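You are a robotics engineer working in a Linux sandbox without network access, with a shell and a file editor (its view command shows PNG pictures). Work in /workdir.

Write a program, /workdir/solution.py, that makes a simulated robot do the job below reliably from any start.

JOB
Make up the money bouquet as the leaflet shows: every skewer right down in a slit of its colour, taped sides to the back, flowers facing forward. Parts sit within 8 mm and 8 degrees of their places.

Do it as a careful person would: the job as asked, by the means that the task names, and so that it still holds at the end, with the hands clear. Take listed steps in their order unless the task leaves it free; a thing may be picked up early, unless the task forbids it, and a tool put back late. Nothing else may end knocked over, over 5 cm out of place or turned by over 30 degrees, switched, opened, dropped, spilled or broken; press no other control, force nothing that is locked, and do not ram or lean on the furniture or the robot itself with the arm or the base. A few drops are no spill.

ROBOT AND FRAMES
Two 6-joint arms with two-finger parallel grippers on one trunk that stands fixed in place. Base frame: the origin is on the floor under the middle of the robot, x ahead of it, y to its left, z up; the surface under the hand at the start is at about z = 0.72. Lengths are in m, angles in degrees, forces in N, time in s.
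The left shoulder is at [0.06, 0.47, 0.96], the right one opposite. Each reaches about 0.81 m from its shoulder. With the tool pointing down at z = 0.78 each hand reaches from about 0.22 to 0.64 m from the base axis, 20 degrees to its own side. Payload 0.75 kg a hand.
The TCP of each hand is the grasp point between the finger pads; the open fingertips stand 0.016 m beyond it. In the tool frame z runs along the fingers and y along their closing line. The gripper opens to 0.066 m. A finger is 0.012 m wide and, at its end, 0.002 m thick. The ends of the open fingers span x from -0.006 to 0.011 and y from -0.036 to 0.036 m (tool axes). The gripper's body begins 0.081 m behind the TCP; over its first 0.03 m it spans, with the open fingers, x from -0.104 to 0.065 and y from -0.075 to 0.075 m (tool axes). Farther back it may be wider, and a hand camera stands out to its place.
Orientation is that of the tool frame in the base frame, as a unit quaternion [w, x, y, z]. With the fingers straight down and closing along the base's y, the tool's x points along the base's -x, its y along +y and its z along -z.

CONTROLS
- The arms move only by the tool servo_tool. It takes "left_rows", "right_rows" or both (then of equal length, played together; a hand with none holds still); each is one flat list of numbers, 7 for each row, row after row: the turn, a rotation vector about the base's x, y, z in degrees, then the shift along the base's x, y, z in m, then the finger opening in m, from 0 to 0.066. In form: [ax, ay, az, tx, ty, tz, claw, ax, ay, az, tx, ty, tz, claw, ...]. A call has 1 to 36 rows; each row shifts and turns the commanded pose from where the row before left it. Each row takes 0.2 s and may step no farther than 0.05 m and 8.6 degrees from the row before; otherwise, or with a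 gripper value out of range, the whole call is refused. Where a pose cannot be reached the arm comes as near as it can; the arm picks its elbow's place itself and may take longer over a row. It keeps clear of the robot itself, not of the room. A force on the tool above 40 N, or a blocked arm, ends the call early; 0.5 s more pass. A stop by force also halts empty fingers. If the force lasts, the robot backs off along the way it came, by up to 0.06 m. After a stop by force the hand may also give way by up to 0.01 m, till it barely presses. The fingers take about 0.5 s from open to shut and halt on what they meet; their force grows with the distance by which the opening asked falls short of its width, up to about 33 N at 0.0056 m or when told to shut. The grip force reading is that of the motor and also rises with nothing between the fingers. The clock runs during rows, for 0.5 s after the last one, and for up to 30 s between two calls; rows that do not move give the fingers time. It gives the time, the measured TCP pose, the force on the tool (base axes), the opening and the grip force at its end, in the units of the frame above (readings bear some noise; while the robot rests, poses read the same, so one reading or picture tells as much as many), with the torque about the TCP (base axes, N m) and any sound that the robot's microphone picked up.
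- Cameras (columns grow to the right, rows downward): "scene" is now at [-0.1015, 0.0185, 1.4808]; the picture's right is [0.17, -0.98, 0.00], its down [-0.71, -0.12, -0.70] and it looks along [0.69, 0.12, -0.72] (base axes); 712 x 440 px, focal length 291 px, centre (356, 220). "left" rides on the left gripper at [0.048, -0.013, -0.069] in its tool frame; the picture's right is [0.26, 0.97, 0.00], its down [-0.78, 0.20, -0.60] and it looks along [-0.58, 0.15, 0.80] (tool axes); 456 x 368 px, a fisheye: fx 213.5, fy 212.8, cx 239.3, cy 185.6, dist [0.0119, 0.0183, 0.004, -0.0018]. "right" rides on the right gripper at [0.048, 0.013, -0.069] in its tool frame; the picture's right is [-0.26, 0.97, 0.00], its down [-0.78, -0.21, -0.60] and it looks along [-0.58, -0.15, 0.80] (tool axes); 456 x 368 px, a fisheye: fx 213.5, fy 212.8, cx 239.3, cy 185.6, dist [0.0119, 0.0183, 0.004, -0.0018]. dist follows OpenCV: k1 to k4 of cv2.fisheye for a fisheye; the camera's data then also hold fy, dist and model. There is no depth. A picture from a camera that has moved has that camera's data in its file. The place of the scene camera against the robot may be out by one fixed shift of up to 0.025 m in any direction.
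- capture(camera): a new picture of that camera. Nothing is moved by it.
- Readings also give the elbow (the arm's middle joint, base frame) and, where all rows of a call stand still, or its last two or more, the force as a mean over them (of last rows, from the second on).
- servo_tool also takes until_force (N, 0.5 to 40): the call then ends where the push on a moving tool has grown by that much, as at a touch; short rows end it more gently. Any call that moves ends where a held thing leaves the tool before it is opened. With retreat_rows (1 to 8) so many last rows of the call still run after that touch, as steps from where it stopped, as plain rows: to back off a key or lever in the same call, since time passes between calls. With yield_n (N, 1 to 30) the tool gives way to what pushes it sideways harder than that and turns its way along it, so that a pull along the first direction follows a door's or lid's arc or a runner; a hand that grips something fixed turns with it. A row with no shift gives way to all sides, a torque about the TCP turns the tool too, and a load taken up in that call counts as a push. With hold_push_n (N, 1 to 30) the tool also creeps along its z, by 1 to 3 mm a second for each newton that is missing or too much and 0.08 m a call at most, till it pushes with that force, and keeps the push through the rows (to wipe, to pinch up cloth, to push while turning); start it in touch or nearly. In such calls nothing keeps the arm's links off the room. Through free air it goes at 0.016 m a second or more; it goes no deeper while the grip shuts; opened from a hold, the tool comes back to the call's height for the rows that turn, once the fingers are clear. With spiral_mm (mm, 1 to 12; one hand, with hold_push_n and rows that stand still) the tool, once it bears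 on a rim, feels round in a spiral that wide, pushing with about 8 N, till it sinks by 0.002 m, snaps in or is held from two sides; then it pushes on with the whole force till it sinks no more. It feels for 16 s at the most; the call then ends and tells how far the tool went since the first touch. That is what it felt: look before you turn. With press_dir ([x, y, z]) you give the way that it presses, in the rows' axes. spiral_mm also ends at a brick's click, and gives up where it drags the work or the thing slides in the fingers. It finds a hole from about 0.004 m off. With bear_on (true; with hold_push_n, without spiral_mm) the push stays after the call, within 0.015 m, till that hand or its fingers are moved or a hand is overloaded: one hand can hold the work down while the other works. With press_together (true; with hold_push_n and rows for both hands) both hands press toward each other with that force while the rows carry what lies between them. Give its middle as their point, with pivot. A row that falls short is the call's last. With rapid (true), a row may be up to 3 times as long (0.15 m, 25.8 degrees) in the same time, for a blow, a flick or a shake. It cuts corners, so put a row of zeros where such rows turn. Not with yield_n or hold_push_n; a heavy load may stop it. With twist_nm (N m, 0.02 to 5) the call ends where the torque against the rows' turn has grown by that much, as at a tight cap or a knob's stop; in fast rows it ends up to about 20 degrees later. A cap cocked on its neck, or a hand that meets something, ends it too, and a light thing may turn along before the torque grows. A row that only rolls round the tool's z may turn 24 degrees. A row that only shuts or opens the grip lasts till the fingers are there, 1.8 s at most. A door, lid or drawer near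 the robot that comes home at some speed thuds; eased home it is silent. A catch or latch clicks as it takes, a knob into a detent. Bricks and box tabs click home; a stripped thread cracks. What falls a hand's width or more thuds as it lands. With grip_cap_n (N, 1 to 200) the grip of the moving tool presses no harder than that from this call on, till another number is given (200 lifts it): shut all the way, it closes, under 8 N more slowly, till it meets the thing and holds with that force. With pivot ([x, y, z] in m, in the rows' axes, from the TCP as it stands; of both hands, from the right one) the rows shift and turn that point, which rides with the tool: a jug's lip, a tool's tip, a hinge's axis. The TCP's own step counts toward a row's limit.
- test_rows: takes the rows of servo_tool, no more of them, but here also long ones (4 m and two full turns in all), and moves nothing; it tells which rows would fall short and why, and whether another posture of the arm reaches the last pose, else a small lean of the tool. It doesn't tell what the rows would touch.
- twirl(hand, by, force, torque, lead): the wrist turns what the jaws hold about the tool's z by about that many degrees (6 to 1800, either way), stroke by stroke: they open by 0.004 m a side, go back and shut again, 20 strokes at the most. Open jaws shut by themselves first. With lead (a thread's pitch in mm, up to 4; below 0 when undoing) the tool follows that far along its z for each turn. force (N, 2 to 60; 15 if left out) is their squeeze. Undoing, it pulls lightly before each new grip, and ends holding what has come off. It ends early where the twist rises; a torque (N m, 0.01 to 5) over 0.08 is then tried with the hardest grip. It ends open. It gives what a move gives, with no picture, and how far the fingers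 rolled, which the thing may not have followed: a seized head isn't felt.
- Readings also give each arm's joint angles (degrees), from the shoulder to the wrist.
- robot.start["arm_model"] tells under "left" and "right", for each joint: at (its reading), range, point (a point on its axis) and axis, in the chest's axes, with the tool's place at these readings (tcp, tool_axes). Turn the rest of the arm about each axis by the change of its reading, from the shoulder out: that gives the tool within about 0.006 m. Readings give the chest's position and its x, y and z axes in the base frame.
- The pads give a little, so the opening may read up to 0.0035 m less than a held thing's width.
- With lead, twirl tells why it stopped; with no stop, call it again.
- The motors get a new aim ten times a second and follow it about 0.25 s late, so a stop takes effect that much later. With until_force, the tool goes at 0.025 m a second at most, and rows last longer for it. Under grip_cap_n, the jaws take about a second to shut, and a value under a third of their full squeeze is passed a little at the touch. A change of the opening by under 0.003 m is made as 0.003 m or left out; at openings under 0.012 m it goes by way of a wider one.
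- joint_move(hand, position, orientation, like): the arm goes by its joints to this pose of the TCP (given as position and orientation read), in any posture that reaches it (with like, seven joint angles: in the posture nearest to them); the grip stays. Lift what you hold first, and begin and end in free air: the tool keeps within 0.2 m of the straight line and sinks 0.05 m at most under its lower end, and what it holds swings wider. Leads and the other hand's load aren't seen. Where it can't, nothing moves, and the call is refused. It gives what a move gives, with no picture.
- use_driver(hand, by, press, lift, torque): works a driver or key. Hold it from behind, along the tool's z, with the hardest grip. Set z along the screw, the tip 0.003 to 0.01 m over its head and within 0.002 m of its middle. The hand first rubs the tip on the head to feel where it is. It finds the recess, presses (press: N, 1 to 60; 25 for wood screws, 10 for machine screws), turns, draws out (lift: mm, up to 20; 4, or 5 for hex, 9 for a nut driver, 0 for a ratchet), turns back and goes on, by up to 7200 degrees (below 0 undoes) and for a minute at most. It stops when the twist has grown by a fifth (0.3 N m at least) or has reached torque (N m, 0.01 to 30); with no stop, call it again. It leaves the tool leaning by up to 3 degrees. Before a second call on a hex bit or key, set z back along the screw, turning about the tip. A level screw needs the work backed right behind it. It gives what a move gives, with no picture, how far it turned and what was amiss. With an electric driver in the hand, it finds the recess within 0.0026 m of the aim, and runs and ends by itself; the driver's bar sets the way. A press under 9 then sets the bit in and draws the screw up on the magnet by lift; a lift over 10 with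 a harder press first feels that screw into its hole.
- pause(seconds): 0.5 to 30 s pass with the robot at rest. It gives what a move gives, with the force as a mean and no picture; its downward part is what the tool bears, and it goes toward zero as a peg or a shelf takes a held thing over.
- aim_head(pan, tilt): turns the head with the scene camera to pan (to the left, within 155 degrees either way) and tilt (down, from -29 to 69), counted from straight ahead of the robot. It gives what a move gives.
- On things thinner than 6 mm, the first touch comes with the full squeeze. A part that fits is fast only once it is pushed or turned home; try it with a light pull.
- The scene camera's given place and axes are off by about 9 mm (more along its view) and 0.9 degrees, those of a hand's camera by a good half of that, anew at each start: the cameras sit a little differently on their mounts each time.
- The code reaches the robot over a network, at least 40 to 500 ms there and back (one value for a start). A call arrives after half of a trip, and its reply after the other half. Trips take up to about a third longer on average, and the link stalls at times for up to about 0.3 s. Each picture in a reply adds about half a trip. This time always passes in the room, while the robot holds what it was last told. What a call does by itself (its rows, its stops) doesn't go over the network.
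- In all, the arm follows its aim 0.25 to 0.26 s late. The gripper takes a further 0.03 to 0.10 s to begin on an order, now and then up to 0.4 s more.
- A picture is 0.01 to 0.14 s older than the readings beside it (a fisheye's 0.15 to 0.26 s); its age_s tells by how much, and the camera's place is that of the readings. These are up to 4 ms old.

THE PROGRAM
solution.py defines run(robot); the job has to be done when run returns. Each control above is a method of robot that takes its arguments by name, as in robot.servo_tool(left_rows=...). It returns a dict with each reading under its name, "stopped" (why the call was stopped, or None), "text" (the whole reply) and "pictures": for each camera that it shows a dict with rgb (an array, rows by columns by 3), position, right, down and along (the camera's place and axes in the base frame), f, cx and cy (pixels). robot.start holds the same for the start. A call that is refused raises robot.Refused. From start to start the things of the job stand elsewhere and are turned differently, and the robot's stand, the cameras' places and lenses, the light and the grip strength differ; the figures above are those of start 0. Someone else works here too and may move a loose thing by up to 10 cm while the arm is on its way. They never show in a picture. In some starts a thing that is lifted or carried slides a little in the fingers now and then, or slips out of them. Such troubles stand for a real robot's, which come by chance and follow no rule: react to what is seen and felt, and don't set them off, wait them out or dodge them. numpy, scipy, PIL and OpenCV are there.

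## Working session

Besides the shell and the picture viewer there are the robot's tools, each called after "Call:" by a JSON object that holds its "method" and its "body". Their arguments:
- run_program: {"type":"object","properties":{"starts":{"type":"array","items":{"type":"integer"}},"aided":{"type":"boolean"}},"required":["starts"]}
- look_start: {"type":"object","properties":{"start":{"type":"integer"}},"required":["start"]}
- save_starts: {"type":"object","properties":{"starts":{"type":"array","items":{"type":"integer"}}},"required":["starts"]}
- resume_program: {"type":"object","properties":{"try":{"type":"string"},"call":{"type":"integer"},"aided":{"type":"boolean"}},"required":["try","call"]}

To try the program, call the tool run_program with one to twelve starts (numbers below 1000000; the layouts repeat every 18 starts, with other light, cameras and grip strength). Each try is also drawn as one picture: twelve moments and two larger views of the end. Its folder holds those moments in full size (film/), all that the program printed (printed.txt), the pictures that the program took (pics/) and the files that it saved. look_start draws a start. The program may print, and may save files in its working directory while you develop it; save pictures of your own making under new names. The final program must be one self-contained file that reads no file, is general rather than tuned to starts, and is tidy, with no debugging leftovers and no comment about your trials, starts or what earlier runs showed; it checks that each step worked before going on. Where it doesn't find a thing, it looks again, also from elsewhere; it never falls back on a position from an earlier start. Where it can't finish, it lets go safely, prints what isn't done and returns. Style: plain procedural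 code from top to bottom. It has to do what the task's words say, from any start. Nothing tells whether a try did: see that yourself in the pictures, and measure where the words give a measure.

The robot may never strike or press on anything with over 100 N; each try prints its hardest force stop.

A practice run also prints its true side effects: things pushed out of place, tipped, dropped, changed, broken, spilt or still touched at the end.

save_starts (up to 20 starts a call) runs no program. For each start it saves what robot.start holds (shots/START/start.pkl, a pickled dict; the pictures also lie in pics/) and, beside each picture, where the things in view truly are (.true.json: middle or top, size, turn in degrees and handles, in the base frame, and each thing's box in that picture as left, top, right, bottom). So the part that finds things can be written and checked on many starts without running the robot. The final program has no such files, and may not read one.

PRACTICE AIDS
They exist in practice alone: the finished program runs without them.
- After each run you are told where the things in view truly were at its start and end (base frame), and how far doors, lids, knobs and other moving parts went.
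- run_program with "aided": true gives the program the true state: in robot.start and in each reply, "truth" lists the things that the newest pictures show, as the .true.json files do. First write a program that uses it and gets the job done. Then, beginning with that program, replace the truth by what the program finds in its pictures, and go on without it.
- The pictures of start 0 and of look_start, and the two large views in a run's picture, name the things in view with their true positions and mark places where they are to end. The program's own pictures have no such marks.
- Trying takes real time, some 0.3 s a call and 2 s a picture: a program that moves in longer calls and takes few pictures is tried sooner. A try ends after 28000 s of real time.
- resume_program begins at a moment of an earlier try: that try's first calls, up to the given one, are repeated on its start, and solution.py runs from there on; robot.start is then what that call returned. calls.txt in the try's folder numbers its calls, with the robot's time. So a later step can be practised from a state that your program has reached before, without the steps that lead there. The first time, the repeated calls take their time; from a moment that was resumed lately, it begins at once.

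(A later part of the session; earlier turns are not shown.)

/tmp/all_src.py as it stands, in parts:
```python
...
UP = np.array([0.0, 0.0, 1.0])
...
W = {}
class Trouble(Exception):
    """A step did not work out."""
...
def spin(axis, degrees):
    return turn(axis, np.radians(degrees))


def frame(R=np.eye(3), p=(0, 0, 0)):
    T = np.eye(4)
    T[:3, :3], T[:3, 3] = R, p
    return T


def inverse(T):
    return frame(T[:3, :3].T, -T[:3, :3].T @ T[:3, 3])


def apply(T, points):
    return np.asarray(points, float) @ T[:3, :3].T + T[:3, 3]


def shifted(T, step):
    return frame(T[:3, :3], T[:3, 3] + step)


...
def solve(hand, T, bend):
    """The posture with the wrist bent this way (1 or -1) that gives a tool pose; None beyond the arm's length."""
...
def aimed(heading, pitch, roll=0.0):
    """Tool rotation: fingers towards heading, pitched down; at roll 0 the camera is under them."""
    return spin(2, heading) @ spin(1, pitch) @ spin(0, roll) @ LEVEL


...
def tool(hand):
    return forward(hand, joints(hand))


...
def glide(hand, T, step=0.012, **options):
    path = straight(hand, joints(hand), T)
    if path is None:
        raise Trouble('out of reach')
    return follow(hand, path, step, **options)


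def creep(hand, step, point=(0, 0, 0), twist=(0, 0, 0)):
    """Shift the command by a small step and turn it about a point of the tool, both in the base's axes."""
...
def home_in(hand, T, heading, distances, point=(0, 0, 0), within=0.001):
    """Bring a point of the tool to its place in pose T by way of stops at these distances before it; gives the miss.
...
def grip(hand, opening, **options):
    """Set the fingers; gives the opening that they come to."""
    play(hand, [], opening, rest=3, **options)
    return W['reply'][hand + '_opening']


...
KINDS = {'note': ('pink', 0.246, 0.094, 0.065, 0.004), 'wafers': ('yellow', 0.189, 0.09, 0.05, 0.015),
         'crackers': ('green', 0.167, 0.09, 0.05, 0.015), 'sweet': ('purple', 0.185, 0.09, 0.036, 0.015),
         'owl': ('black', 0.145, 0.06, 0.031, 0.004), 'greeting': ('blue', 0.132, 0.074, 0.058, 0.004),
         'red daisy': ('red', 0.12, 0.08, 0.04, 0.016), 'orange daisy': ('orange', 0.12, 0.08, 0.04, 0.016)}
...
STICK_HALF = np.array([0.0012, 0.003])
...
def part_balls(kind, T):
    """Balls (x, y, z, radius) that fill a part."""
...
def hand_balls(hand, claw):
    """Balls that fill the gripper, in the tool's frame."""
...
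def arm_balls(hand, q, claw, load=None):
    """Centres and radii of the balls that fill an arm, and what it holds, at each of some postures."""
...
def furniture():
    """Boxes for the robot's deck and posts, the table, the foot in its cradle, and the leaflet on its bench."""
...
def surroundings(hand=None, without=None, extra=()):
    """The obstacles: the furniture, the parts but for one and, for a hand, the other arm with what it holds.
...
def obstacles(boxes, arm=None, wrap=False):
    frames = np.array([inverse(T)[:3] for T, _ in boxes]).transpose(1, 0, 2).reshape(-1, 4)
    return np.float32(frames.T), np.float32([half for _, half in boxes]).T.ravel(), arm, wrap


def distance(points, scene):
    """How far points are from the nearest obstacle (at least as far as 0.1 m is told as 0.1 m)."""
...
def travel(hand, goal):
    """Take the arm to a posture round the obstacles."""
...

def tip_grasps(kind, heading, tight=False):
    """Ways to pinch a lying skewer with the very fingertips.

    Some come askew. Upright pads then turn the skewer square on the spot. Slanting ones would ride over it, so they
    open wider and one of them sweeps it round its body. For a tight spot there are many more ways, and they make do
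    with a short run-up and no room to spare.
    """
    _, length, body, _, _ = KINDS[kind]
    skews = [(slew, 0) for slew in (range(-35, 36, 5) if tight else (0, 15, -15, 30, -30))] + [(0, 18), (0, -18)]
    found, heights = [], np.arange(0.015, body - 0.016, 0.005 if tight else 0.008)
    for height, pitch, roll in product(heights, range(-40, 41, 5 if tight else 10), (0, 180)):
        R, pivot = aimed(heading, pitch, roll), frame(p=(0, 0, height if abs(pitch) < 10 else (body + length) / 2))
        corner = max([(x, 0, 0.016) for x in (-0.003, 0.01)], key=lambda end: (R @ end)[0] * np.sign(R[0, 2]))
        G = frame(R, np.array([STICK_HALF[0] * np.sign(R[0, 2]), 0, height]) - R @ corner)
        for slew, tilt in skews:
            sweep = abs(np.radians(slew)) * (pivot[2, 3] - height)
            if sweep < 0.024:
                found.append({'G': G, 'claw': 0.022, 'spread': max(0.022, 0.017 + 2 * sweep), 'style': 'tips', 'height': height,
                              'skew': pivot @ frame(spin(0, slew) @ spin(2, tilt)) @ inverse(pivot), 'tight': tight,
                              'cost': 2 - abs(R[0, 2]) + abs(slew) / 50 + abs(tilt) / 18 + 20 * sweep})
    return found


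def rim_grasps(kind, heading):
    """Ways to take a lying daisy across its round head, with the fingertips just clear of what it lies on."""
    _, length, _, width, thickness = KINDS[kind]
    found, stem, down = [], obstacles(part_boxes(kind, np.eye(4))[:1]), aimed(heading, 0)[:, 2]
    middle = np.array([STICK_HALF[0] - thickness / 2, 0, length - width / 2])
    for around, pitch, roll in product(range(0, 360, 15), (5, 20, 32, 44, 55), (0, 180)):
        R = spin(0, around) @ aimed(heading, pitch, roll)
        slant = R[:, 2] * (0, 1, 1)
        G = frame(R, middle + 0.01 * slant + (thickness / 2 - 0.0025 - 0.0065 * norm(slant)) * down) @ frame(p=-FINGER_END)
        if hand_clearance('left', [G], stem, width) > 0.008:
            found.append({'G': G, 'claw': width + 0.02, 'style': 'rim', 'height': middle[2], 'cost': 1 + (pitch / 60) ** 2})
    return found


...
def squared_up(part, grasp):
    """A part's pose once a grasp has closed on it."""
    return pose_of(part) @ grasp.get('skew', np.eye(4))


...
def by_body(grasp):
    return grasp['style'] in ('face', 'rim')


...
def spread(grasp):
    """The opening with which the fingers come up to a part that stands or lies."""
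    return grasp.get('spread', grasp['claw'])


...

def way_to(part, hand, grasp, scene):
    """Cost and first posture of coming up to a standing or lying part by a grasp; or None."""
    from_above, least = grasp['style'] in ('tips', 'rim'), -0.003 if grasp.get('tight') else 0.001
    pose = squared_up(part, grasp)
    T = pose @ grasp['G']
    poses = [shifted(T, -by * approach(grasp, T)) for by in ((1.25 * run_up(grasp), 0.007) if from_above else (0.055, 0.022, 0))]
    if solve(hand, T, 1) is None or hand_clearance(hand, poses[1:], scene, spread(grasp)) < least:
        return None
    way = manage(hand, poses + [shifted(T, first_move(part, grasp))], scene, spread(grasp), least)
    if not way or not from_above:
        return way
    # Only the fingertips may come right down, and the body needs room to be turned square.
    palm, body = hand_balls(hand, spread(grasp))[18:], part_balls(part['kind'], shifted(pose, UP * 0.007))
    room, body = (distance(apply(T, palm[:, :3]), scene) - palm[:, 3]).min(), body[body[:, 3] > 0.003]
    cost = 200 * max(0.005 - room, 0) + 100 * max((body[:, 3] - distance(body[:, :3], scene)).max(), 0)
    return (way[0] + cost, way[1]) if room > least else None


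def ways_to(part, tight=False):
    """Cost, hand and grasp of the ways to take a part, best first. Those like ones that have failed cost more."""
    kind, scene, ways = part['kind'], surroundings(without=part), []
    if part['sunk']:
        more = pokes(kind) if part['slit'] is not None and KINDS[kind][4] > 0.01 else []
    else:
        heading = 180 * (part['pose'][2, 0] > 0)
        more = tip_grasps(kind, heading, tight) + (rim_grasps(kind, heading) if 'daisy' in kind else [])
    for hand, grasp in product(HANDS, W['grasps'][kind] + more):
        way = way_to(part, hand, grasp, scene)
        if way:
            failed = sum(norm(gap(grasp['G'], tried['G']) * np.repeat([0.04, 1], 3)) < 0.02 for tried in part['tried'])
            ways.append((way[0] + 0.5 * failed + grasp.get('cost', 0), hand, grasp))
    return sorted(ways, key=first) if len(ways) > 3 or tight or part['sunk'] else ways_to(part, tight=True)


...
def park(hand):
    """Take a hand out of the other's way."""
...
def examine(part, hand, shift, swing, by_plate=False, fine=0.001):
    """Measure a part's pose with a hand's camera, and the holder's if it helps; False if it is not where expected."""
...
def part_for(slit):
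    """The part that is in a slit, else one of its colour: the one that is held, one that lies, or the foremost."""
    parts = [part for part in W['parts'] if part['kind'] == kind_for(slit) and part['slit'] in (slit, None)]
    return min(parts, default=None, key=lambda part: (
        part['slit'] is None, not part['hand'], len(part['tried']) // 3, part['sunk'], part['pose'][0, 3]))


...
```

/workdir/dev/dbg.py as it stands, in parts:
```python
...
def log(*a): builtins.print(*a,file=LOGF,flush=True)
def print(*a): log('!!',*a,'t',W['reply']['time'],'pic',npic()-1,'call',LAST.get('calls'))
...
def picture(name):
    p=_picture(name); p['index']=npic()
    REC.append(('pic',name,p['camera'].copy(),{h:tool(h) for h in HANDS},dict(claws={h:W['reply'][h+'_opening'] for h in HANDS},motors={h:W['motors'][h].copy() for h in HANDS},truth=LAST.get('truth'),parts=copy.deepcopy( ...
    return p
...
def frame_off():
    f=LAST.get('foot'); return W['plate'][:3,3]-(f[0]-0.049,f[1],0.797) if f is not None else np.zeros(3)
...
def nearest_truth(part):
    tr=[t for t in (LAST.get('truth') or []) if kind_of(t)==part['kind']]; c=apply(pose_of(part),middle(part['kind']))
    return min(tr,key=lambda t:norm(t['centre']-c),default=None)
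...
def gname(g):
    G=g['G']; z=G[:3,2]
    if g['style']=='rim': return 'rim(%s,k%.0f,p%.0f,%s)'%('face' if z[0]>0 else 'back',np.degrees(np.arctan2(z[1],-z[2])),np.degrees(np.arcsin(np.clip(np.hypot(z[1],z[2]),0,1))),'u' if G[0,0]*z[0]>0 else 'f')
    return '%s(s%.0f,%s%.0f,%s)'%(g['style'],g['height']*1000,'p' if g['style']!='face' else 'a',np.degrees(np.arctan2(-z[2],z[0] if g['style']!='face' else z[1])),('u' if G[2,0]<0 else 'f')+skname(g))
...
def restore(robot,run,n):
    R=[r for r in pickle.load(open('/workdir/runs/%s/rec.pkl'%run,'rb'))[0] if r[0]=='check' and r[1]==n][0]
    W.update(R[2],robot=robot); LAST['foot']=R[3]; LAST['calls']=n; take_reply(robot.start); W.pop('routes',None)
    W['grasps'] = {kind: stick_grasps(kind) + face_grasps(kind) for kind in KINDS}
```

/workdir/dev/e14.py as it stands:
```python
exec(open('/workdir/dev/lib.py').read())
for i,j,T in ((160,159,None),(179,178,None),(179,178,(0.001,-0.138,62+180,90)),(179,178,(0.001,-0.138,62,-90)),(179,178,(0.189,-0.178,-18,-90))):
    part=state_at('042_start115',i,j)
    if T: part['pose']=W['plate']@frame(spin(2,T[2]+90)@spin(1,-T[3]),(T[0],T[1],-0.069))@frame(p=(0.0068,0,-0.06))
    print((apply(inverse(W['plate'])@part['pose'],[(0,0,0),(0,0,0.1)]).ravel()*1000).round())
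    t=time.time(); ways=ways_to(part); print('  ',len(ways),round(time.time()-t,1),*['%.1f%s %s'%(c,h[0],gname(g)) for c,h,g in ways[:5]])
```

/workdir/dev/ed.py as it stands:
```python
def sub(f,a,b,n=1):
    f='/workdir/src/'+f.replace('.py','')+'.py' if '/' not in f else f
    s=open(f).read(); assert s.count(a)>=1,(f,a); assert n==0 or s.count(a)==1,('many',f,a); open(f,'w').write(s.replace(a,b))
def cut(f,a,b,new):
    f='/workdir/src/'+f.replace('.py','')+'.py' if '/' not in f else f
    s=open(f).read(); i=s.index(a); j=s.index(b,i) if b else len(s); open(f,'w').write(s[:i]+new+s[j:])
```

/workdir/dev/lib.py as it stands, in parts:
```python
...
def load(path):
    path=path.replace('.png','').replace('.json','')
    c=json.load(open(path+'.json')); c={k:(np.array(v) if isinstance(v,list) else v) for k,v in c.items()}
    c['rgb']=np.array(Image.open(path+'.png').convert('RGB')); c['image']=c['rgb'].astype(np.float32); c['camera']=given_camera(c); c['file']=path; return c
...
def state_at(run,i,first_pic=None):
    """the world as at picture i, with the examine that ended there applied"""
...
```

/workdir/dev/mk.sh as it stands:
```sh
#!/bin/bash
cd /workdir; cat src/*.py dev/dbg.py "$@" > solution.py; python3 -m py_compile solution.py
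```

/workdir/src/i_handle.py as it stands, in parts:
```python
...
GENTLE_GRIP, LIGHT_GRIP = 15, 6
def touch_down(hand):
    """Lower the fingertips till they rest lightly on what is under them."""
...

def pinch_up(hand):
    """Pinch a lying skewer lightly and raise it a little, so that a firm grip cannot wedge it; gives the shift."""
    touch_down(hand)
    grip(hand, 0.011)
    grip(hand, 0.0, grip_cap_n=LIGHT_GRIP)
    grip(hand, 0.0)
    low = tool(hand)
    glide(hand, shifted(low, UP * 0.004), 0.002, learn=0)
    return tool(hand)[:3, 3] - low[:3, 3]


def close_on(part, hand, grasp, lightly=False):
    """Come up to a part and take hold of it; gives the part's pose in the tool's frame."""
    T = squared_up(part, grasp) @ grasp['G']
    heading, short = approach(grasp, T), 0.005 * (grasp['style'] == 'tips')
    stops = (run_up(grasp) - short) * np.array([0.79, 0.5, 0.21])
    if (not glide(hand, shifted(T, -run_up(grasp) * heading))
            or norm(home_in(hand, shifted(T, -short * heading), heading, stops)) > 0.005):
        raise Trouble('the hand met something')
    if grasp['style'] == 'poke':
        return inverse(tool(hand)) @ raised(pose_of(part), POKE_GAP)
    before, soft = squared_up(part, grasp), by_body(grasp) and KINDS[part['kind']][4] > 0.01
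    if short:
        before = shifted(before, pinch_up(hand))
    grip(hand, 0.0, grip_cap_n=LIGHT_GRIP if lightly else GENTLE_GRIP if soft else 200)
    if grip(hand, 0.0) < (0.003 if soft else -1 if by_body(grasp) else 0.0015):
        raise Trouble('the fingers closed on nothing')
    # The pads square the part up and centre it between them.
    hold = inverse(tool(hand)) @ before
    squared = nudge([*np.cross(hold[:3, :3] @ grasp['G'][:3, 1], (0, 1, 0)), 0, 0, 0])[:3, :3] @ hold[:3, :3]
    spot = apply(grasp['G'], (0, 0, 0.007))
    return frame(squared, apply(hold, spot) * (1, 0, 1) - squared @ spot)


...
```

```bash
cd /workdir && cut -c1-200 runs/050_start115/log.txt
```

```text
CHECK 1164 slit 11 t 2371.9 real 1 cpu 1 pic 0
  examine r True pic 0-3 rot [-0.  0.] tip [-0.3 -0.2 -4.5] sd 1.1 0.5 3333 true-est [ 4.1 -0.6 -0.1] tilt 90/90 yaw -29
 PICK orange daisy ('right', 8.8, 'tips(s47,p-30,f<15,0,w45>) > edge(s18,p-120,f) > face(s100,a75,u)')
  glance r True pic 4 rot [-0.  0.] tip [-0.  -0.4  0. ] sd 1.5 1.5 2 true-est [ 3.7 -0.4 -0.1] tilt 90/90 yaw -29
  home r [0.6 0.6 2.2]
  grip r 0.0058 8.3
STOPPED 2433.7 servo_tool stopped in row 4 (right hand): the held thing left the tool; the commanded pose is now the measured one [] call 1201
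  mv r t 2434.5 to [ 677.2 -218.5  744.8] err [-4.6  3.3 -1.3] [-0.2  0.6  0.6] F [1.0, 0.5, -0.6] w 0.0 STOP
  grip r 0.0 25.0
!! orange slit: the fingers closed on nothing t 2439.9 pic 4 call 1206
  examine r True pic 5-8 rot [0.4 0. ] tip [-0.3 11.2  0.1] sd 0.9 5.0 2222 true-est [ 2.6  2.6 -0.4] tilt 90/90 yaw -30
 PICK orange daisy ('right', 7.8, 'tips(s50,p-35,u<10,0,w34T>) > edge(s18,p-160,u) > face(s100,a75,u)')
  step_aside r call 1222
STOPPED 2511.3 servo_tool stopped in row 3 (right hand): the held thing left the tool; the commanded pose is now the measured one [] call 1238
  grip r 0.0 2.5
  grip r 0.0 3.5
!! orange slit: the fingers closed on nothing t 2520.0 pic 8 call 1245
  examine r True pic 9-12 rot [-2.7 -0. ] tip [-0.3  0.3 -0. ] sd 1.1 5.0 2222 true-est [ 2.4  3.1 -0.7] tilt 90/90 yaw -27
 PICK orange daisy ('right', 8.0, 'tips(s25,p-25,u<10,0,w43T>) > edge(s68,p-180,u) > face(s100,a75,u)')
  step_aside r call 1260
  step_aside r call 1262
  step_aside r call 1264
!! orange slit: no free way for the right arm t 2580.5 pic 12 call 1266
  examine r True pic 13-16 rot [-0.1 -0. ] tip [-0.1  0.1  0. ] sd 0.8 5.0 2222 true-est [ 2.7  3.2 -0.9] tilt 90/90 yaw -27
 PICK orange daisy ('right', 8.3, 'tips(s50,p-35,u<10,0,w34T>) > edge(s18,p-160,u) > face(s100,a75,u)')
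  step_aside r call 1280
STOPPED 2643.6 servo_tool stopped in row 2 (right hand): the held thing left the tool; the commanded pose is now the measured one [] call 1299
  grip r 0.0 0.1
  grip r 0.0 0.0
!! orange slit: the fingers closed on nothing t 2651.2 pic 16 call 1305
  jm r True 1.1s [ -1.9   1.2  -2.9 -20.2 -12.1 -13.8] err [ 0.1 -0.7  0.3  3.1  0.4 -2.8] None
  examine r False pic 17-19 17x 18x 19x  true-est [-31.3  20.2  -0.9] tilt 90/90 yaw 6
!! orange slit: it is not where it was t 2686.4 pic 19 call 1319
  loose orange daisy 0 pic 19
  loose orange daisy 3 0.12 [ 111.3 -112.7  -76. ] pic 22
  loose orange daisy 3 0.20 [ 111.3 -112.7  -76. ] pic 25
  settle ('UP', 'roll 0 body 0.20', 'true-est [-1.1 -6.4 -1.4] tilt 90/90 yaw 6')
  add orange daisy [ 120.2 -204.4  -74.3]
  examine r True pic 26-29 rot [ 0.1 -0. ] tip [-1.1  0.4  6.7] sd 0.6 0.8 2333 true-est [-1.7  4.8 -2.6] tilt 90/90 yaw 6
 PICK orange daisy ('right', 9.2, 'tips(s60,p-35,f<20,0,w45T>) > edge(s18,p-160,u) > face(s100,a75,u)')
  glance r True pic 30 rot [ 0.7 -0. ] tip [-0.  0. -0.] sd 1.5 1.5 2 true-est [-2.5  4.7 -2.6] tilt 90/90 yaw 6
  grip r 0.0066 4.6
STOPPED 2804.2 servo_tool stopped in row 3 (right hand): the held thing left the tool; the commanded pose is now the measured one [] call 1375
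  mv r t 2805.0 to [ 643.  -190.9  744.9] err [0.5 0.4 2.3] [ 0.  -0.2  0.5] F [0.2, 0.9, -0.7] w 0.0 STOP
  grip r 0.0 6.7
!! orange slit: the fingers closed on nothing t 2810.2 pic 30 call 1380
  examine r True pic 31-32 rot [-8.  0.] tip [ 1.2  1.2 12.4] sd 0.7 0.9 33 true-est [ 2.9 -5.4 -1.3] tilt 90/90 yaw 13
 PICK orange daisy ('right', 9.9, 'tips(s55,p-35,f<20,0,w48T>) > edge(s18,p-160,u) > face(s100,a75,u)')
  glance r False pic 33  true-est [ 2.9 -5.4 -1.3] tilt 90/90 yaw 13
!! orange slit: it is no longer where it was t 2842.6 pic 33 call 1392
  examine r True pic 34-35 rot [-0. -0.] tip [ 0.4  0.2 -0. ] sd 0.5 1.0 32 true-est [ 3.1 -5.4 -0.9] tilt 90/90 yaw 13
 PICK orange daisy ('right', 10.5, 'tips(s55,p-35,f<20,0,w48T>) > edge(s18,p-160,u) > face(s100,a75,u)')
  grip r 0.0005 0.8
  grip r 0.0002 0.0
!! orange slit: the fingers closed on nothing t 2903.4 pic 35 call 1426
SLIT 11 FAILED
CHECK 1428 end t 2911.4 real 485 cpu 76 pic 37
```

```bash
cd /workdir && cat > dev/y7.py <<'E'
LIMIT=20000
def st(tag,hand='right'):
    T=inverse(W['plate'])@tool(hand); r=W['reply']; c=apply(T,[(-0.003,0,0.016),(0.01,0,0.016)])
    picture(hand); t=nearest_truth(part_for(11)); m=apply(inverse(W['plate']),t['centre']+frame_off())*1000; a=np.radians(t['yaw']); d=np.array([-np.sin(a),np.cos(a)])
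    log('   ',tag,'low',c[c[:,2].argmin()]*1000,'yaw %.0f'%np.degrees(np.arctan(T[1,1]/T[0,1])),'F',r[hand+'_force'],'w',r[hand+'_opening'],r[hand+'_gripper_force'],'| tip',m[:2]-60*d,'head',m[:2]+40*d,'z %.0f'%m[2],t['yaw'],t['tilt'])
def down(hand,T):
    glide(hand,shifted(T,0.015*UP)); home_in(hand,shifted(T,0.005*UP),-UP,0.01*np.array([0.79,0.5,0.21])); touch_down(hand); st('down')
def experiment(robot):
    restore(robot,'042_start115',1164); hand='right'
    part=part_for(11); park('left')
    grip(hand,0.04); examine(part,hand,0.005,0.08); part['tried']=[]
    ways=[w for w in ways_to(part) if 's47,p-30,f<15' in gname(w[2])] or ways_to(part)
    grasp=ways[0][2]; log(gname(grasp)); grip(hand,spread(grasp))
    travel(hand,way_to(part,hand,grasp,surroundings(without=part))[1])
    T=squared_up(part,grasp)@grasp['G']
    down(hand,T)
    for w in (0.03,0.02,0.012,0.008,0.014):
        grip(hand,w); st('narrow')
    grip(hand,0.0,grip_cap_n=6); grip(hand,0.0); st('light')
    grip(hand,0.014); st('open')
    grip(hand,0.0,grip_cap_n=6); grip(hand,0.0); st('light')
    for k in range(5): creep(hand,UP*0.002); st('up')
    grip(hand,0.0,grip_cap_n=200); grip(hand,0.0); st('firm')
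    glide(hand,shifted(tool(hand),UP*0.015),0.006,learn=0); st('lifted')
E
bash dev/mk.sh dev/y7.py
```

```text
(no output)
```

Call:
{"method": "resume_program", "body": {"try": "042_start115", "call": 1164, "aided": true}}

```text
start 115: the program ran to its end; ended at 2468 s after 55 calls; force stops 0; side effects: none; picture: runs/051_start115/film.png
truly, at the start (base frame, m): banknote on a skewer middle [0.392, 0.205, 0.849], turned -90.0 degrees; banknote on a skewer middle [0.452, 0.25, 0.849], turned -90.0 degrees; banknote on a skewer middle [0.512, 0.205, 0.849], turned -90.0 degrees; banknote on a skewer middle [0.572, 0.25, 0.849], turned -90.0 degrees; banknote on a skewer middle [0.632, 0.205, 0.849], turned -90.0 degrees; yellow wafers on a skewer middle [0.628, -0.255, 0.82], turned -90.0 degrees; green crackers on a skewer middle [0.588, -0.33, 0.809], turned -90.0 degrees; purple sweet on a skewer middle [0.548, -0.255, 0.818], turned -90.0 degrees; blue greeting on a skewer middle [0.514, -0.33, 0.792], turned -90.0 degrees; black owl on a skewer middle [0.474, -0.255, 0.798], turned -90.0 degrees; red silk daisy middle [0.443, 0.011, 0.728], turned -178.0 degrees; orange silk daisy middle [0.695, -0.213, 0.728], turned -29.0 degrees; wrapped foot with marked slits middle [0.585, -0.03, 0.868], turned -90.0 degrees; pink thank-you topper middle [0.476, 0.406, 0.78], turned -90.0 degrees; purple sweet carton middle [0.37, 0.41, 0.755], turned -90.0 degrees
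truly, at the end (base frame, m): banknote on a skewer middle [0.592, -0.031, 0.885], turned -90.0 degrees; banknote on a skewer middle [0.584, 0.016, 0.881], turned -87.0 degrees; banknote on a skewer middle [0.584, -0.076, 0.881], turned -93.0 degrees; banknote on a skewer middle [0.575, 0.058, 0.872], turned -83.0 degrees; banknote on a skewer middle [0.575, -0.119, 0.872], turned -97.0 degrees; yellow wafers on a skewer middle [0.532, -0.032, 0.859], turned -90.0 degrees; green crackers on a skewer middle [0.531, 0.026, 0.843], turned -90.0 degrees; purple sweet on a skewer middle [0.531, -0.089, 0.852], turned -90.0 degrees; blue greeting on a skewer middle [0.503, -0.014, 0.828], turned -92.0 degrees; black owl on a skewer middle [0.502, -0.057, 0.833], turned -85.0 degrees; red silk daisy middle [0.503, 0.025, 0.816], turned -101.0 degrees; orange silk daisy middle [0.679, -0.2, 0.728], turned -22.0 degrees; wrapped foot with marked slits middle [0.586, -0.03, 0.868], turned -90.0 degrees; bouquet leaflet middle [0.834, -0.035, 1.069], turned -91.0 degrees; purple sweet carton middle [0.37, 0.48, 0.755], turned -90.0 degrees; pink thank-you topper middle [0.476, 0.406, 0.78], turned -90.0 degrees
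```

```bash
cd /workdir && cut -c1-200 runs/051_start115/log.txt; grep -l "p-40,u" runs/0[2-4]*/log.txt | xargs grep -B1 "PICK.*'tips(s[0-9]*,p-40,u" | cut -c1-190
```

```text
  examine r True pic 0-3 rot [-0.  0.] tip [-0.8 -0.3 -4.7] sd 1.1 0.4 3333 true-est [ 4.1 -0.3 -0.6] tilt 90/90 yaw -29
tips(s40,p-35,u<15,0,w48T>)
  step_aside r call 1180
    down low [ 134.3 -190.1  -77.1] yaw -44 F [-6.8, -3.4, 9.1] w 0.049 1.0 | tip [ 131.1 -234.4] head [ 179.6 -147. ] z -69 -29.0 90
    narrow low [ 133.9 -188.6  -77.2] yaw -44 F [-9.8, -3.0, 11.2] w 0.0302 0.7 | tip [ 119.2 -227.5] head [ 170.7 -141.7] z -69 -31.0 90
    narrow low [ 134.9 -187.7  -77.1] yaw -44 F [-5.6, -2.0, 7.4] w 0.0205 0.5 | tip [ 118.5 -224.2] head [ 149.4 -129.1] z -69 -18.0 90
    narrow low [ 134.4 -186.4  -77. ] yaw -44 F [-3.8, -0.8, 6.0] w 0.0125 0.0 | tip [ 121.6 -225.8] head [ 149.1 -129.7] z -69 -16.0 90
    narrow low [ 135.8 -187.   -76.2] yaw -44 F [-1.1, -0.8, 7.0] w 0.0085 5.3 | tip [ 124.6 -225.8] head [ 152.1 -129.6] z -69 -16.0 90
    narrow low [ 135.5 -187.2  -77.1] yaw -44 F [-1.8, -1.1, 6.0] w 0.0134 0.1 | tip [ 126.6 -226.8] head [ 154.1 -130.6] z -69 -16.0 90
  grip r 0.0078 4.8
    light low [ 136.1 -186.6  -76.2] yaw -44 F [-1.3, -1.3, 6.6] w 0.0078 4.8 | tip [ 125.6 -226.5] head [ 154.8 -130.8] z -69 -17.0 90
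    open low [ 135.9 -187.2  -77. ] yaw -44 F [-3.2, -0.2, 5.8] w 0.0138 0.0 | tip [ 125.6 -226.5] head [ 154.8 -130.8] z -69 -17.0 90
  grip r 0.0078 5.7
    light low [ 136.  -186.3  -76.8] yaw -44 F [-4.2, -1.9, 6.8] w 0.0078 5.7 | tip [ 123.6 -225.5] head [ 157.8 -131.5] z -69 -20.0 90
    up low [ 135.4 -186.7  -76. ] yaw -44 F [2.6, 2.1, 0.9] w 0.0074 3.7 | tip [ 122.6 -225.1] head [ 158.4 -131.7] z -69 -21.0 90
STOPPED 2467.3 servo_tool stopped in row 1 (right hand): the held thing left the tool; the commanded pose is now the measured one [] call 1218
Traceback (most recent call last):
  File "solution.py", line 2462, in run
    try: experiment(Spy(robot))
         ~~~~~~~~~~^^^^^^^^^^^^
  File "solution.py", line 2556, in experiment
    for k in range(5): creep(hand,UP*0.002); st('up')
                       ~~~~~^^^^^^^^^^^^^^^
  File "solution.py", line 337, in creep
    raise Trouble('the hand met something')
<run_path>.Trouble: the hand met something

CHECK 1219 end t 2468.0 real 92 cpu 19 pic 14
runs/031_start3/log.txt-  examine l True pic 176-177 rot [ 0.5 -0.1] tip [-2.2 -3.6 -3.3] sd 0.5 0.6 33 true-est [ 3.2  0.2 -1.8] tilt 90/90 yaw -133
runs/031_start3/log.txt: PICK owl ('left', np.float64(6.0), 'tips(s15,p-40,u) > face(s125,a90,u)')
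--
runs/035_start25/log.txt-  examine r True pic 170-171 rot [-1.3  0.1] tip [-0.6  0.7  6.7] sd 0.6 0.8 33 true-est [ 0.6 -5.6 -0.8] tilt 90/90 yaw -29
runs/035_start25/log.txt: PICK orange daisy ('right', np.float64(8.1), 'tips(s55,p-40,u<15,0>) > edge(s18,p-160,u) > face(s100,a75,u)')
--
runs/039_start61/log.txt-  examine r True pic 334-337 rot [-0.  0.] tip [ 0.3  0.4 -1.6] sd 0.9 0.4 3333 true-est [ 4.7  0.8 -0.6] tilt 90/90 yaw -29
runs/039_start61/log.txt: PICK orange daisy ('right', 9.0, 'tips(s63,p-40,u<15,0>) > edge(s18,p-160,u) > face(s100,a75,u)')
--
runs/039_start61/log.txt-  examine r True pic 338-341 rot [0.3 0. ] tip [0.7 0.2 0.6] sd 1.1 0.6 3333 true-est [4.3 0.3 0.2] tilt 90/90 yaw -29
runs/039_start61/log.txt: PICK orange daisy ('right', 9.6, 'tips(s63,p-40,u<15,0>) > edge(s18,p-160,u) > face(s100,a75,u)')
--
runs/039_start61/log.txt-  examine r True pic 342-345 rot [0.1 0. ] tip [-0.5 -0.3 -0.3] sd 1.1 0.8 3333 true-est [ 4.1  0.8 -0.3] tilt 90/90 yaw -29
runs/039_start61/log.txt: PICK orange daisy ('right', 10.0, 'tips(s63,p-40,u<15,0>) > edge(s18,p-160,u) > face(s100,a75,u)')
--
runs/039_start61/log.txt-  examine r True pic 352-354 rot [ 0.2 -0.2] tip [ -0.7  -0.  -13.7] sd 0.6 0.8 333 true-est [ 3.8  0.7 -0.9] tilt 90/90 yaw -27
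runs/039_start61/log.txt: PICK orange daisy ('right', 9.0, 'tips(s63,p-40,u<15,0>) > edge(s18,p-160,u) > face(s100,a75,u)')
--
runs/039_start61/log.txt-  examine r True pic 355-358 rot [ 0. -0.] tip [-0.  -0.2 -0.5] sd 0.8 0.5 3333 true-est [ 3.9  1.2 -0.9] tilt 90/90 yaw -27
runs/039_start61/log.txt: PICK orange daisy ('right', 9.5, 'tips(s63,p-40,u<15,0>) > edge(s18,p-160,u) > face(s100,a75,u)')
--
runs/042_start115/log.txt-  examine r True pic 159-160 rot [ 0. -0.] tip [-1.  -0.3 -3.9] sd 1.0 0.8 33 true-est [ 3.7 -1.  -0.8] tilt 90/90 yaw -29
runs/042_start115/log.txt: PICK orange daisy ('right', 9.0, 'tips(s63,p-40,u<15,0>) > edge(s18,p-160,u) > face(s100,a75,u)')
--
runs/042_start115/log.txt-  examine r True pic 170-171 rot [ 0. -0.] tip [  0.1  -0.1 -11.3] sd 0.9 0.6 33 true-est [ 4.3 -0.9 -1.1] tilt 90/90 yaw -33
runs/042_start115/log.txt: PICK orange daisy ('right', 8.9, 'tips(s55,p-40,u<15,0>) > edge(s18,p-160,u) > face(s100,a75,u)')
```

```bash
cd /workdir && for r in 035_start25 039_start61 042_start115 040_start79 037_start43 036_start43; do [ -f runs/$r/log.txt ] && { echo $r; awk '/CHECK.*slit 11/{f=1} f' runs/$r/log.txt | grep -E "PICK|grip|!!|STOP|SLIT|PASS" | cut -c1-110 | head -16; }; done
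```

```text
035_start25
 PICK orange daisy ('right', np.float64(8.1), 'tips(s55,p-40,u<15,0>) > edge(s18,p-160,u) > face(s100,a75,u)')
  grip r 0.0051 32.8
 PASS r tips(s55,p-40,u) > edge(s18,p-120,f) call 1223
!! orange slit: it has moved in the fingers t 2713.0 pic 184 call 1260
 PASS r tips(s55,p-15,u) > edge(s18,p-160,u) call 1260
  grip l 0.0047 32.7
 PASS l edge(s18,p-160,u) > face(s100,a75,u) call 1281
  grip r 0.0097 14.6
STOPPED 2857.0 servo_tool stopped in row 7 (right hand): the held thing left the tool; the commanded pose is n
!! orange slit: it has slipped out of the fingers t 2860.5 pic 192 call 1320
 PICK orange daisy ('left', np.float64(5.1), 'edge(s18,p-140,f) > face(s100,a75,u)')
  grip l 0.0047 33.2
 PASS l edge(s18,p-140,f) > face(s100,a75,u) call 1362
  grip r 0.0121 12.9
STOPPED 3081.8 servo_tool stopped in row 1 (right hand): the held thing left the tool; the commanded pose is n
!! orange slit: it has slipped out of the fingers t 3085.3 pic 209 call 1413
039_start61
 PICK orange daisy ('right', 9.0, 'tips(s63,p-40,u<15,0>) > edge(s18,p-160,u) > face(s100,a75,u)')
!! orange slit: no free way for the right arm t 3601.2 pic 337 call 1772
 PICK orange daisy ('right', 9.6, 'tips(s63,p-40,u<15,0>) > edge(s18,p-160,u) > face(s100,a75,u)')
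!! orange slit: no free way for the right arm t 3643.5 pic 341 call 1789
 PICK orange daisy ('right', 10.0, 'tips(s63,p-40,u<15,0>) > edge(s18,p-160,u) > face(s100,a75,u)')
  grip r 0.0048 27.0
 PASS r tips(s63,p-40,u) > edge(s18,p-160,u) call 1826
STOPPED 3706.6 servo_tool stopped in row 5 (right hand): the held thing left the tool; the commanded pose is n
!! orange slit: it has slipped out of the fingers t 3709.7 pic 345 call 1830
 PICK orange daisy ('right', 9.0, 'tips(s63,p-40,u<15,0>) > edge(s18,p-160,u) > face(s100,a75,u)')
!! orange slit: no free way for the right arm t 3801.6 pic 354 call 1865
 PICK orange daisy ('right', 9.5, 'tips(s63,p-40,u<15,0>) > edge(s18,p-160,u) > face(s100,a75,u)')
  grip r 0.0048 27.2
 PASS r tips(s63,p-41,u) > edge(s18,p-160,u) call 1900
!! orange slit: no free way for the right arm t 3894.2 pic 359 call 1904
 PASS r tips(s63,p-41,u) > edge(s18,p-160,u) call 1904
042_start115
 PICK orange daisy ('right', 9.0, 'tips(s63,p-40,u<15,0>) > edge(s18,p-160,u) > face(s100,a75,u)')
  grip r 0.005 32.9
 PASS r tips(s63,p-40,u) > edge(s18,p-160,u) call 1192
STOPPED 2446.9 servo_tool stopped in row 5 (right hand): the held thing left the tool; the commanded pose is n
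!! orange slit: it has slipped out of the fingers t 2450.0 pic 160 call 1196
 PICK orange daisy ('right', 8.9, 'tips(s55,p-40,u<15,0>) > edge(s18,p-160,u) > face(s100,a75,u)')
  grip r 0.0046 32.8
 PASS r tips(s55,p-41,u) > edge(s18,p-120,f) call 1261
STOPPED 2586.9 servo_tool stopped in row 3 (right hand): the held thing left the tool; the commanded pose is n
!! orange slit: it has slipped out of the fingers t 2590.0 pic 171 call 1265
 PICK orange daisy None
!! orange slit: there is no way to pick it up t 2640.6 pic 179 call 1295
 PICK orange daisy None
!! orange slit: there is no way to pick it up t 2649.8 pic 181 call 1300
 PICK orange daisy None
!! orange slit: there is no way to pick it up t 2657.5 pic 183 call 1305
040_start79
037_start43
```

```bash
cd /workdir && python3 - <<'E'
exec(open('dev/ed.py').read())
cut('e_route','def tip_grasps','def rim_grasps','''def tip_grasps(kind, heading, tight=False):
    """Ways to pinch a lying skewer with the very fingertips. Some come askew: the pads then turn it square.

    For a tight spot there are many more of them. They make do with a short run-up and no room to spare, and some
    open wider and sweep the skewer aside, so that its point stays where it is.
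    """
    skews = [(slew, 0, 0) for slew in (range(-25, 26, 5) if tight else (0, 15, -15, 30, -30))] + [(0, 18, 0), (0, -18, 0)]
    skews += [(slew, 0, share) for slew in (5, -5, 10, -10, 15, -15, 20, -20) for share in (0.5, 1) if tight]
    found, heights = [], np.arange(0.015, KINDS[kind][2] - 0.014, 0.005 if tight else 0.008)
    for height, pitch, roll in product(heights, range(-45, 46, 5) if tight else range(-40, 41, 10), (0, 180)):
        R = aimed(heading, pitch, roll)
        corner = max([(x, 0, 0.016) for x in (-0.003, 0.01)], key=lambda end: (R @ end)[0] * np.sign(R[0, 2]))
        G = frame(R, np.array([STICK_HALF[0] * np.sign(R[0, 2]), 0, height]) - R @ corner)
        for slew, tilt, share in skews:
            pivot, sweep = frame(p=(0, 0, height * (1 - share))), abs(np.radians(slew)) * height * share
            found.append({'G': G, 'claw': 0.022, 'spread': max(0.022, 0.017 + 2 * sweep), 'style': 'tips', 'height': height,
                          'skew': pivot @ frame(spin(0, slew) @ spin(2, tilt)) @ inverse(pivot), 'tight': tight,
                          'cost': 2 - abs(R[0, 2]) + abs(slew) * (20 + abs(pitch)) / 1000 + abs(tilt) / 18 + 20 * sweep})
    return found


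''')
cut('e_route',"    # Only the fingertips may come right down","def ways_to",'''    # Only the fingertips may come right down, and the part needs room to be turned square.
    palm = hand_balls(hand, spread(grasp))[18:]
    room = (distance(apply(T, palm[:, :3]), scene) - palm[:, 3]).min()
    if room < least or room_beside(part['kind'], pose, scene) < min(room_beside(part['kind'], part['pose'], scene), 0.002):
        return None
    return way[0] + 200 * max(0.005 - room, 0), way[1]


''')
sub('e_route','def way_to(','''def room_beside(kind, pose, scene):
    """How far a lying part is from what stands round it."""
    balls = part_balls(kind, shifted(pose, UP * 0.009))
    return (distance(balls[:, :3], scene) - balls[:, 3]).min()


def way_to(''')
cut('i_handle','def pinch_up','def close_on','''def square_up(hand):
    """Nip a lying skewer lightly till it lies square between the fingertips; a firm grip would wedge a skew one."""
    for _ in range(5):
        grip(hand, 0.013, grip_cap_n=200)
        grip(hand, 0.0, grip_cap_n=LIGHT_GRIP)
        if grip(hand, 0.0) < 2 * STICK_HALF[1] + 0.0003:
            return
    raise Trouble('the skewer does not turn square')


''')
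sub('i_handle',"""    before, soft = squared_up(part, grasp), by_body(grasp) and KINDS[part['kind']][4] > 0.01
    if short:
        before = shifted(before, pinch_up(hand))
""","""    if short:
        touch_down(hand)
        square_up(hand)
    before, soft = squared_up(part, grasp), by_body(grasp) and KINDS[part['kind']][4] > 0.01
""")
E
grep -n "def gname\|def skname" dev/lib.py | cut -c1-100; sed -i "s/^def skname.*/def skname(g): return '' if 'skew' not in g else '<%.0f,%.0f,w%.0f%s>'%(*np.degrees(rotvec(g['skew'][:3,:3]))[[0,2]],spread(g)*1000,'T'*g['tight'])/" dev/lib.py; grep -n "skew" dev/lib.py | cut -c1-200;  OPENBLAS_NUM_THREADS=1 python3 dev/e14.py; python3 -c "
import pickle;s=pickle.load(open('/workdir/shots/0/start.pkl','rb'));print(s['arm_model']['right']['range'])"
```

```text
72:def gname(g):
76:def skname(g): return '' if 'skew' not in g else '<%.0f,%.0f>'%tuple(np.degrees(rotvec(g['skew'][
76:def skname(g): return '' if 'skew' not in g else '<%.0f,%.0f,w%.0f%s>'%(*np.degrees(rotvec(g['skew'][:3,:3]))[[0,2]],spread(g)*1000,'T'*g['tight'])
[ 127. -234.  -75.  176. -146.  -75.]
   7 2.5 4.3r tips(s60,p-40,u)<10,0,w27T> 4.6r tips(s55,p-35,f)<15,0,w46T> 4.7r tips(s55,p-35,f)<20,0,w55T> 4.8r tips(s50,p-35,f)<20,0,w52T> 4.9r tips(s45,p-30,f)<20,0,w48T>
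[ 160. -236.  -63.  126. -142.  -62.]
   0 1.3
[  54. -166.  -62.  -34. -119.  -62.]
   0 5.9
[  54. -166.  -76.  -34. -119.  -76.]
   0 5.6
[ 170. -235.  -76.  201. -140.  -76.]
   0 1.4
[[-175.0, 175.0], [-104.0, 70.0], [0.0, 0.0], [2.0, 178.0], [-175.0, 175.0], [-105.0, 126.0], [-175.0, 175.0]]
```

```bash
cd /workdir && grep -n "def find_racks\|racks" src/h_find.py src/f_look.py | head; cat > dev/e15.py <<'E'
exec(open('/workdir/dev/lib.py').read())
for run,i,j in (('042_start115',160,159),('039_start61',337,334),('035_start25',171,170)):
    try: part=state_at(run,i,j)
    except Exception as e: print(run,e); continue
    P=inverse(W['plate'])
    print(run,'plate',W['plate'][:3,3]*1000,(apply(P@part['pose'],[(0,0,0),(0,0,0.1)]).ravel()*1000).round(),'rack',[(apply(P,T[:3,3])+h)[:2]*1000 for T,h in W['racks'] if T[1,3]<0],'off2 %.1f'%np.degrees(W['offset']['right'][1]))
    t=time.time(); ways=ways_to(part); print('  ',len(ways),round(time.time()-t,1),*['%.1f%s %s'%(c,h[0],gname(g)) for c,h,g in ways[:4]])
    scene=surroundings(without=part); racks=obstacles(W['racks']); rest=obstacles(furniture()[5:9]); wrap=obstacles(furniture()[:1],None,True)
    for g in tip_grasps(part['kind'],0,True):
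        n=gname(g)
        if run=='042_start115' and any(k in n for k in('s60,p-35','s60,p-45','s45,p-35','s45,p-45')) and any(k in n for k in('<0,0','<5,0,w22','<10,0,w22','<10,0,w3')):
            T=squared_up(part,g)@g['G']; q=solve('right',T,1)
            if q is None: continue
            c,r=arm_balls('right',q,spread(g))
            print('     ',n,'q2 %.1f q6 %.0f'%tuple(np.degrees(q-W['offset']['right'])[[1,5]]),*['%.0f'%((distance(c,s)-r).min()*1000) for s in (racks,rest,wrap)],'%.1f'%(room_beside(part['kind'],squared_up(part,g),scene)*1000))
E
OPENBLAS_NUM_THREADS=1 python3 dev/e15.py
```

```text
src/h_find.py:30:def find_racks(pictures):
src/h_find.py:31:    """Boxes for the wooden racks: the places where the pictures show wood both at a rack's top and under it."""
src/h_find.py:83:def note_standing(pictures, racks, kinds):
src/h_find.py:84:    """Note the parts of these kinds that are seen to stand in the racks."""
src/h_find.py:89:    inside = distance(grid, obstacles(racks)) < 0.001
src/h_find.py:334:            note_standing(pictures, W['racks'], [kind])
src/h_find.py:347:    """Find the racks and all the parts."""
src/h_find.py:352:        W['racks'] = find_racks(sides)
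src/h_find.py:353:        if W['racks']:
src/h_find.py:354:            note_standing(sides, W['racks'], upright)
042_start115 plate [537.89 -31.38 800.85] [ 127. -234.  -75.  176. -146.  -75.] rack [array([ 120., -204.])] off2 -0.5
   7 2.5 4.3r tips(s60,p-40,u)<10,0,w27T> 4.6r tips(s55,p-35,f)<15,0,w46T> 4.7r tips(s55,p-35,f)<20,0,w55T> 4.8r tips(s50,p-35,f)<20,0,w52T>
      tips(s45,p-45,u)<0,0,w22T> q2 67.7 q6 -77 -11 22 32 5.9
      tips(s45,p-45,u)<5,0,w22T> q2 65.4 q6 -75 -11 24 31 2.8
      tips(s45,p-45,u)<10,0,w22T> q2 63.5 q6 -73 -11 25 31 -0.2
      tips(s45,p-45,u)<5,0,w22T> q2 65.7 q6 -75 -11 22 33 4.5
      tips(s45,p-45,u)<10,0,w33T> q2 64.7 q6 -71 -11 19 37 6.4
      tips(s45,p-45,f)<0,0,w22T> q2 67.5 q6 101 -15 24 50 5.9
      tips(s45,p-45,f)<5,0,w22T> q2 65.2 q6 103 -17 28 50 2.8
      tips(s45,p-45,f)<10,0,w22T> q2 63.4 q6 105 -20 32 50 -0.2
      tips(s45,p-45,f)<5,0,w22T> q2 65.5 q6 103 -16 26 50 4.5
      tips(s45,p-45,f)<10,0,w33T> q2 64.5 q6 106 -20 20 50 6.4
      tips(s45,p-35,u)<0,0,w22T> q2 71.0 q6 -58 -7 8 39 5.9
      tips(s45,p-35,u)<5,0,w22T> q2 68.5 q6 -54 -5 7 36 2.8
      tips(s45,p-35,u)<10,0,w22T> q2 66.6 q6 -49 -4 6 29 -0.2
      tips(s45,p-35,u)<5,0,w22T> q2 69.0 q6 -53 -6 5 37 4.5
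      tips(s45,p-35,u)<10,0,w33T> q2 68.2 q6 -48 -5 -1 35 6.4
      tips(s45,p-35,f)<0,0,w22T> q2 70.1 q6 120 -9 19 50 5.9
      tips(s45,p-35,f)<5,0,w22T> q2 67.7 q6 125 -9 21 47 2.8
      tips(s45,p-35,f)<10,0,w22T> q2 65.8 q6 130 -9 24 33 -0.2
      tips(s45,p-35,f)<5,0,w22T> q2 68.1 q6 125 -9 20 48 4.5
      tips(s45,p-35,f)<10,0,w33T> q2 67.2 q6 130 -9 14 48 6.4
      tips(s60,p-45,u)<0,0,w22T> q2 70.6 q6 -72 -11 15 35 5.9
      tips(s60,p-45,u)<5,0,w22T> q2 68.0 q6 -70 -11 16 35 1.7
      tips(s60,p-45,u)<10,0,w22T> q2 65.9 q6 -68 -11 18 34 -2.3
      tips(s60,p-45,u)<5,0,w22T> q2 68.5 q6 -70 -11 14 37 3.9
      tips(s60,p-45,u)<10,0,w38T> q2 67.7 q6 -66 -11 7 42 6.4
      tips(s60,p-45,f)<0,0,w22T> q2 70.2 q6 106 -20 17 50 5.9
      tips(s60,p-45,f)<5,0,w22T> q2 67.7 q6 107 -20 20 50 1.7
      tips(s60,p-45,f)<10,0,w22T> q2 65.6 q6 110 -20 24 50 -2.3
      tips(s60,p-45,f)<5,0,w22T> q2 68.1 q6 108 -20 18 50 3.9
      tips(s60,p-45,f)<10,0,w38T> q2 67.3 q6 112 -20 9 50 6.4
      tips(s60,p-35,u)<0,0,w22T> q2 76.1 q6 -53 -0 1 36 5.9
      tips(s60,p-35,u)<5,0,w22T> q2 72.5 q6 -50 2 -0 29 1.7
      tips(s60,p-35,u)<10,0,w22T> q2 70.1 q6 -45 3 -1 22 -2.3
      tips(s60,p-35,u)<5,0,w22T> q2 73.3 q6 -49 1 -3 31 3.9
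      tips(s60,p-35,u)<10,0,w38T> q2 72.8 q6 -44 3 -10 30 6.4
      tips(s60,p-35,f)<0,0,w22T> q2 74.4 q6 125 -7 11 47 5.9
      tips(s60,p-35,f)<5,0,w22T> q2 71.2 q6 129 -4 14 32 1.7
      tips(s60,p-35,f)<10,0,w22T> q2 69.0 q6 134 -1 17 25 -2.3
      tips(s60,p-35,f)<5,0,w22T> q2 71.9 q6 129 -5 12 34 3.9
      tips(s60,p-35,f)<10,0,w38T> q2 71.3 q6 134 -2 2 34 6.4
039_start61 plate [538.67 -32.35 800.58] [ 128. -235.  -75.  175. -147.  -75.] rack [array([ 120., -200.])] off2 -0.2
   0 2.8
035_start25 list index out of range
```

```bash
cd /workdir && sed -n 30,60p src/h_find.py; grep -h "^racks" runs/0[34]*/log.txt | awk '{print}' | sed 's/racks//' | sort | awk 'NR%6==0' | head -14
```

```text
def find_racks(pictures):
    """Boxes for the wooden racks: the places where the pictures show wood both at a rack's top and under it."""
    grid, wood, seen = table_grid(0.004, -RACK_DROP), 0, 0.1
    for pic in pictures:
        way, like = grid - pic['camera'][:3, 3], like_tint(pic, pic['image'], WOOD)
        low = grid + UP * (RACK_DROP - TABLE_DROP + 0.003)
        weight = in_frame(pic, grid) * in_frame(pic, low) * np.maximum(-unit(way)[..., 2], 0) * (0.3 / norm(way)) ** 2
        wood = wood + weight * (np.minimum(sample(like, project(pic, grid)), sample(like, project(pic, low))) > 0.15)
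        seen = seen + weight
    wood = ndimage.grey_closing(wood / seen, 9)
    labels, count = ndimage.label(ndimage.binary_opening(wood > 0.2, np.ones((12, 12))))
    boxes = []
    for own in (wood * (labels == label + 1) for label in range(count)):
        rows, columns = [np.flatnonzero(own.sum(axis) > share * own.sum(axis).max()) for axis, share in ((1, 0.2), (0, 0.4))]
        low, high = apply(inverse(W['plate']), grid[rows[[-1, 0]], columns[[-1, 0]]])[:, :2]
        if high[0] - low[0] > 0.18:
            boxes.append(box(W['plate'], (*low - 0.004, -0.1), (*high + 0.004, -RACK_DROP)))
    return boxes


def stick_votes(pic, spots):
    """How clearly a picture shows an upright skewer at each of some spots, from which way, and whether it could."""
    way = spots - pic['camera'][:3, 3]
    line = spots + UP * np.linspace(0.005, 0.029, 7)[:, None, None]
    across = unit(np.cross(UP, way)) * np.maximum(0.0055, 3 * norm(way) / pic['f'])[:, None]
    warmth = cv2.GaussianBlur(np.log(pic['image'] + 15) @ np.float32([0, 0.7, -1]), (0, 0), 0.8)
    middle, left, right = [sample(warmth, project(pic, line + side * across)) for side in (0, 1, -1)]
    like = np.float32(like_stick(pic, pic['image'], 'note'))
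    stripes = sample(cv2.GaussianBlur(like, (0, 0), 1.2) - cv2.GaussianBlur(like, (0, 0), 5), project(pic, line))
    votes = np.clip((middle - np.maximum(left, right)) / 0.07, 0, 1).mean(0) ** 2 * np.clip(stripes / 0.12, 0.25, 1).mean(0)
    seen = in_frame(pic, line[3]) & (norm(way) < 0.5)
 [-164.  212.  120.  304.] [-164. -324.  120. -200.]
 [-164.  212.  120.  304.] [-168. -324.  120. -200.]
 [-164. -324.  118. -202.] [-166.  212.  114.  304.]
 [-164. -328.  110. -200.] [-166.  210.  110.  304.]
 [-164. -330.  126. -202.] [-170.  212.  116.  304.]
 [-166. -324.  118. -200.] [-170.  210.  112.  304.]
 [-166. -326.  118. -202.] [-170.  212.  108.  304.]
 [-168.  212.  116.  304.] [-168. -324.  116. -204.]
 [-168.  212.  120.  304.] [-168. -324.  120. -200.]
 [-168. -324.  120. -204.] [-168.  208.  116.  304.]
 [-170. -322.  114. -202.] [-168.  212.  114.  302.]
 [-170. -330.  118. -200.] [-166.  210.  110.  302.]
```

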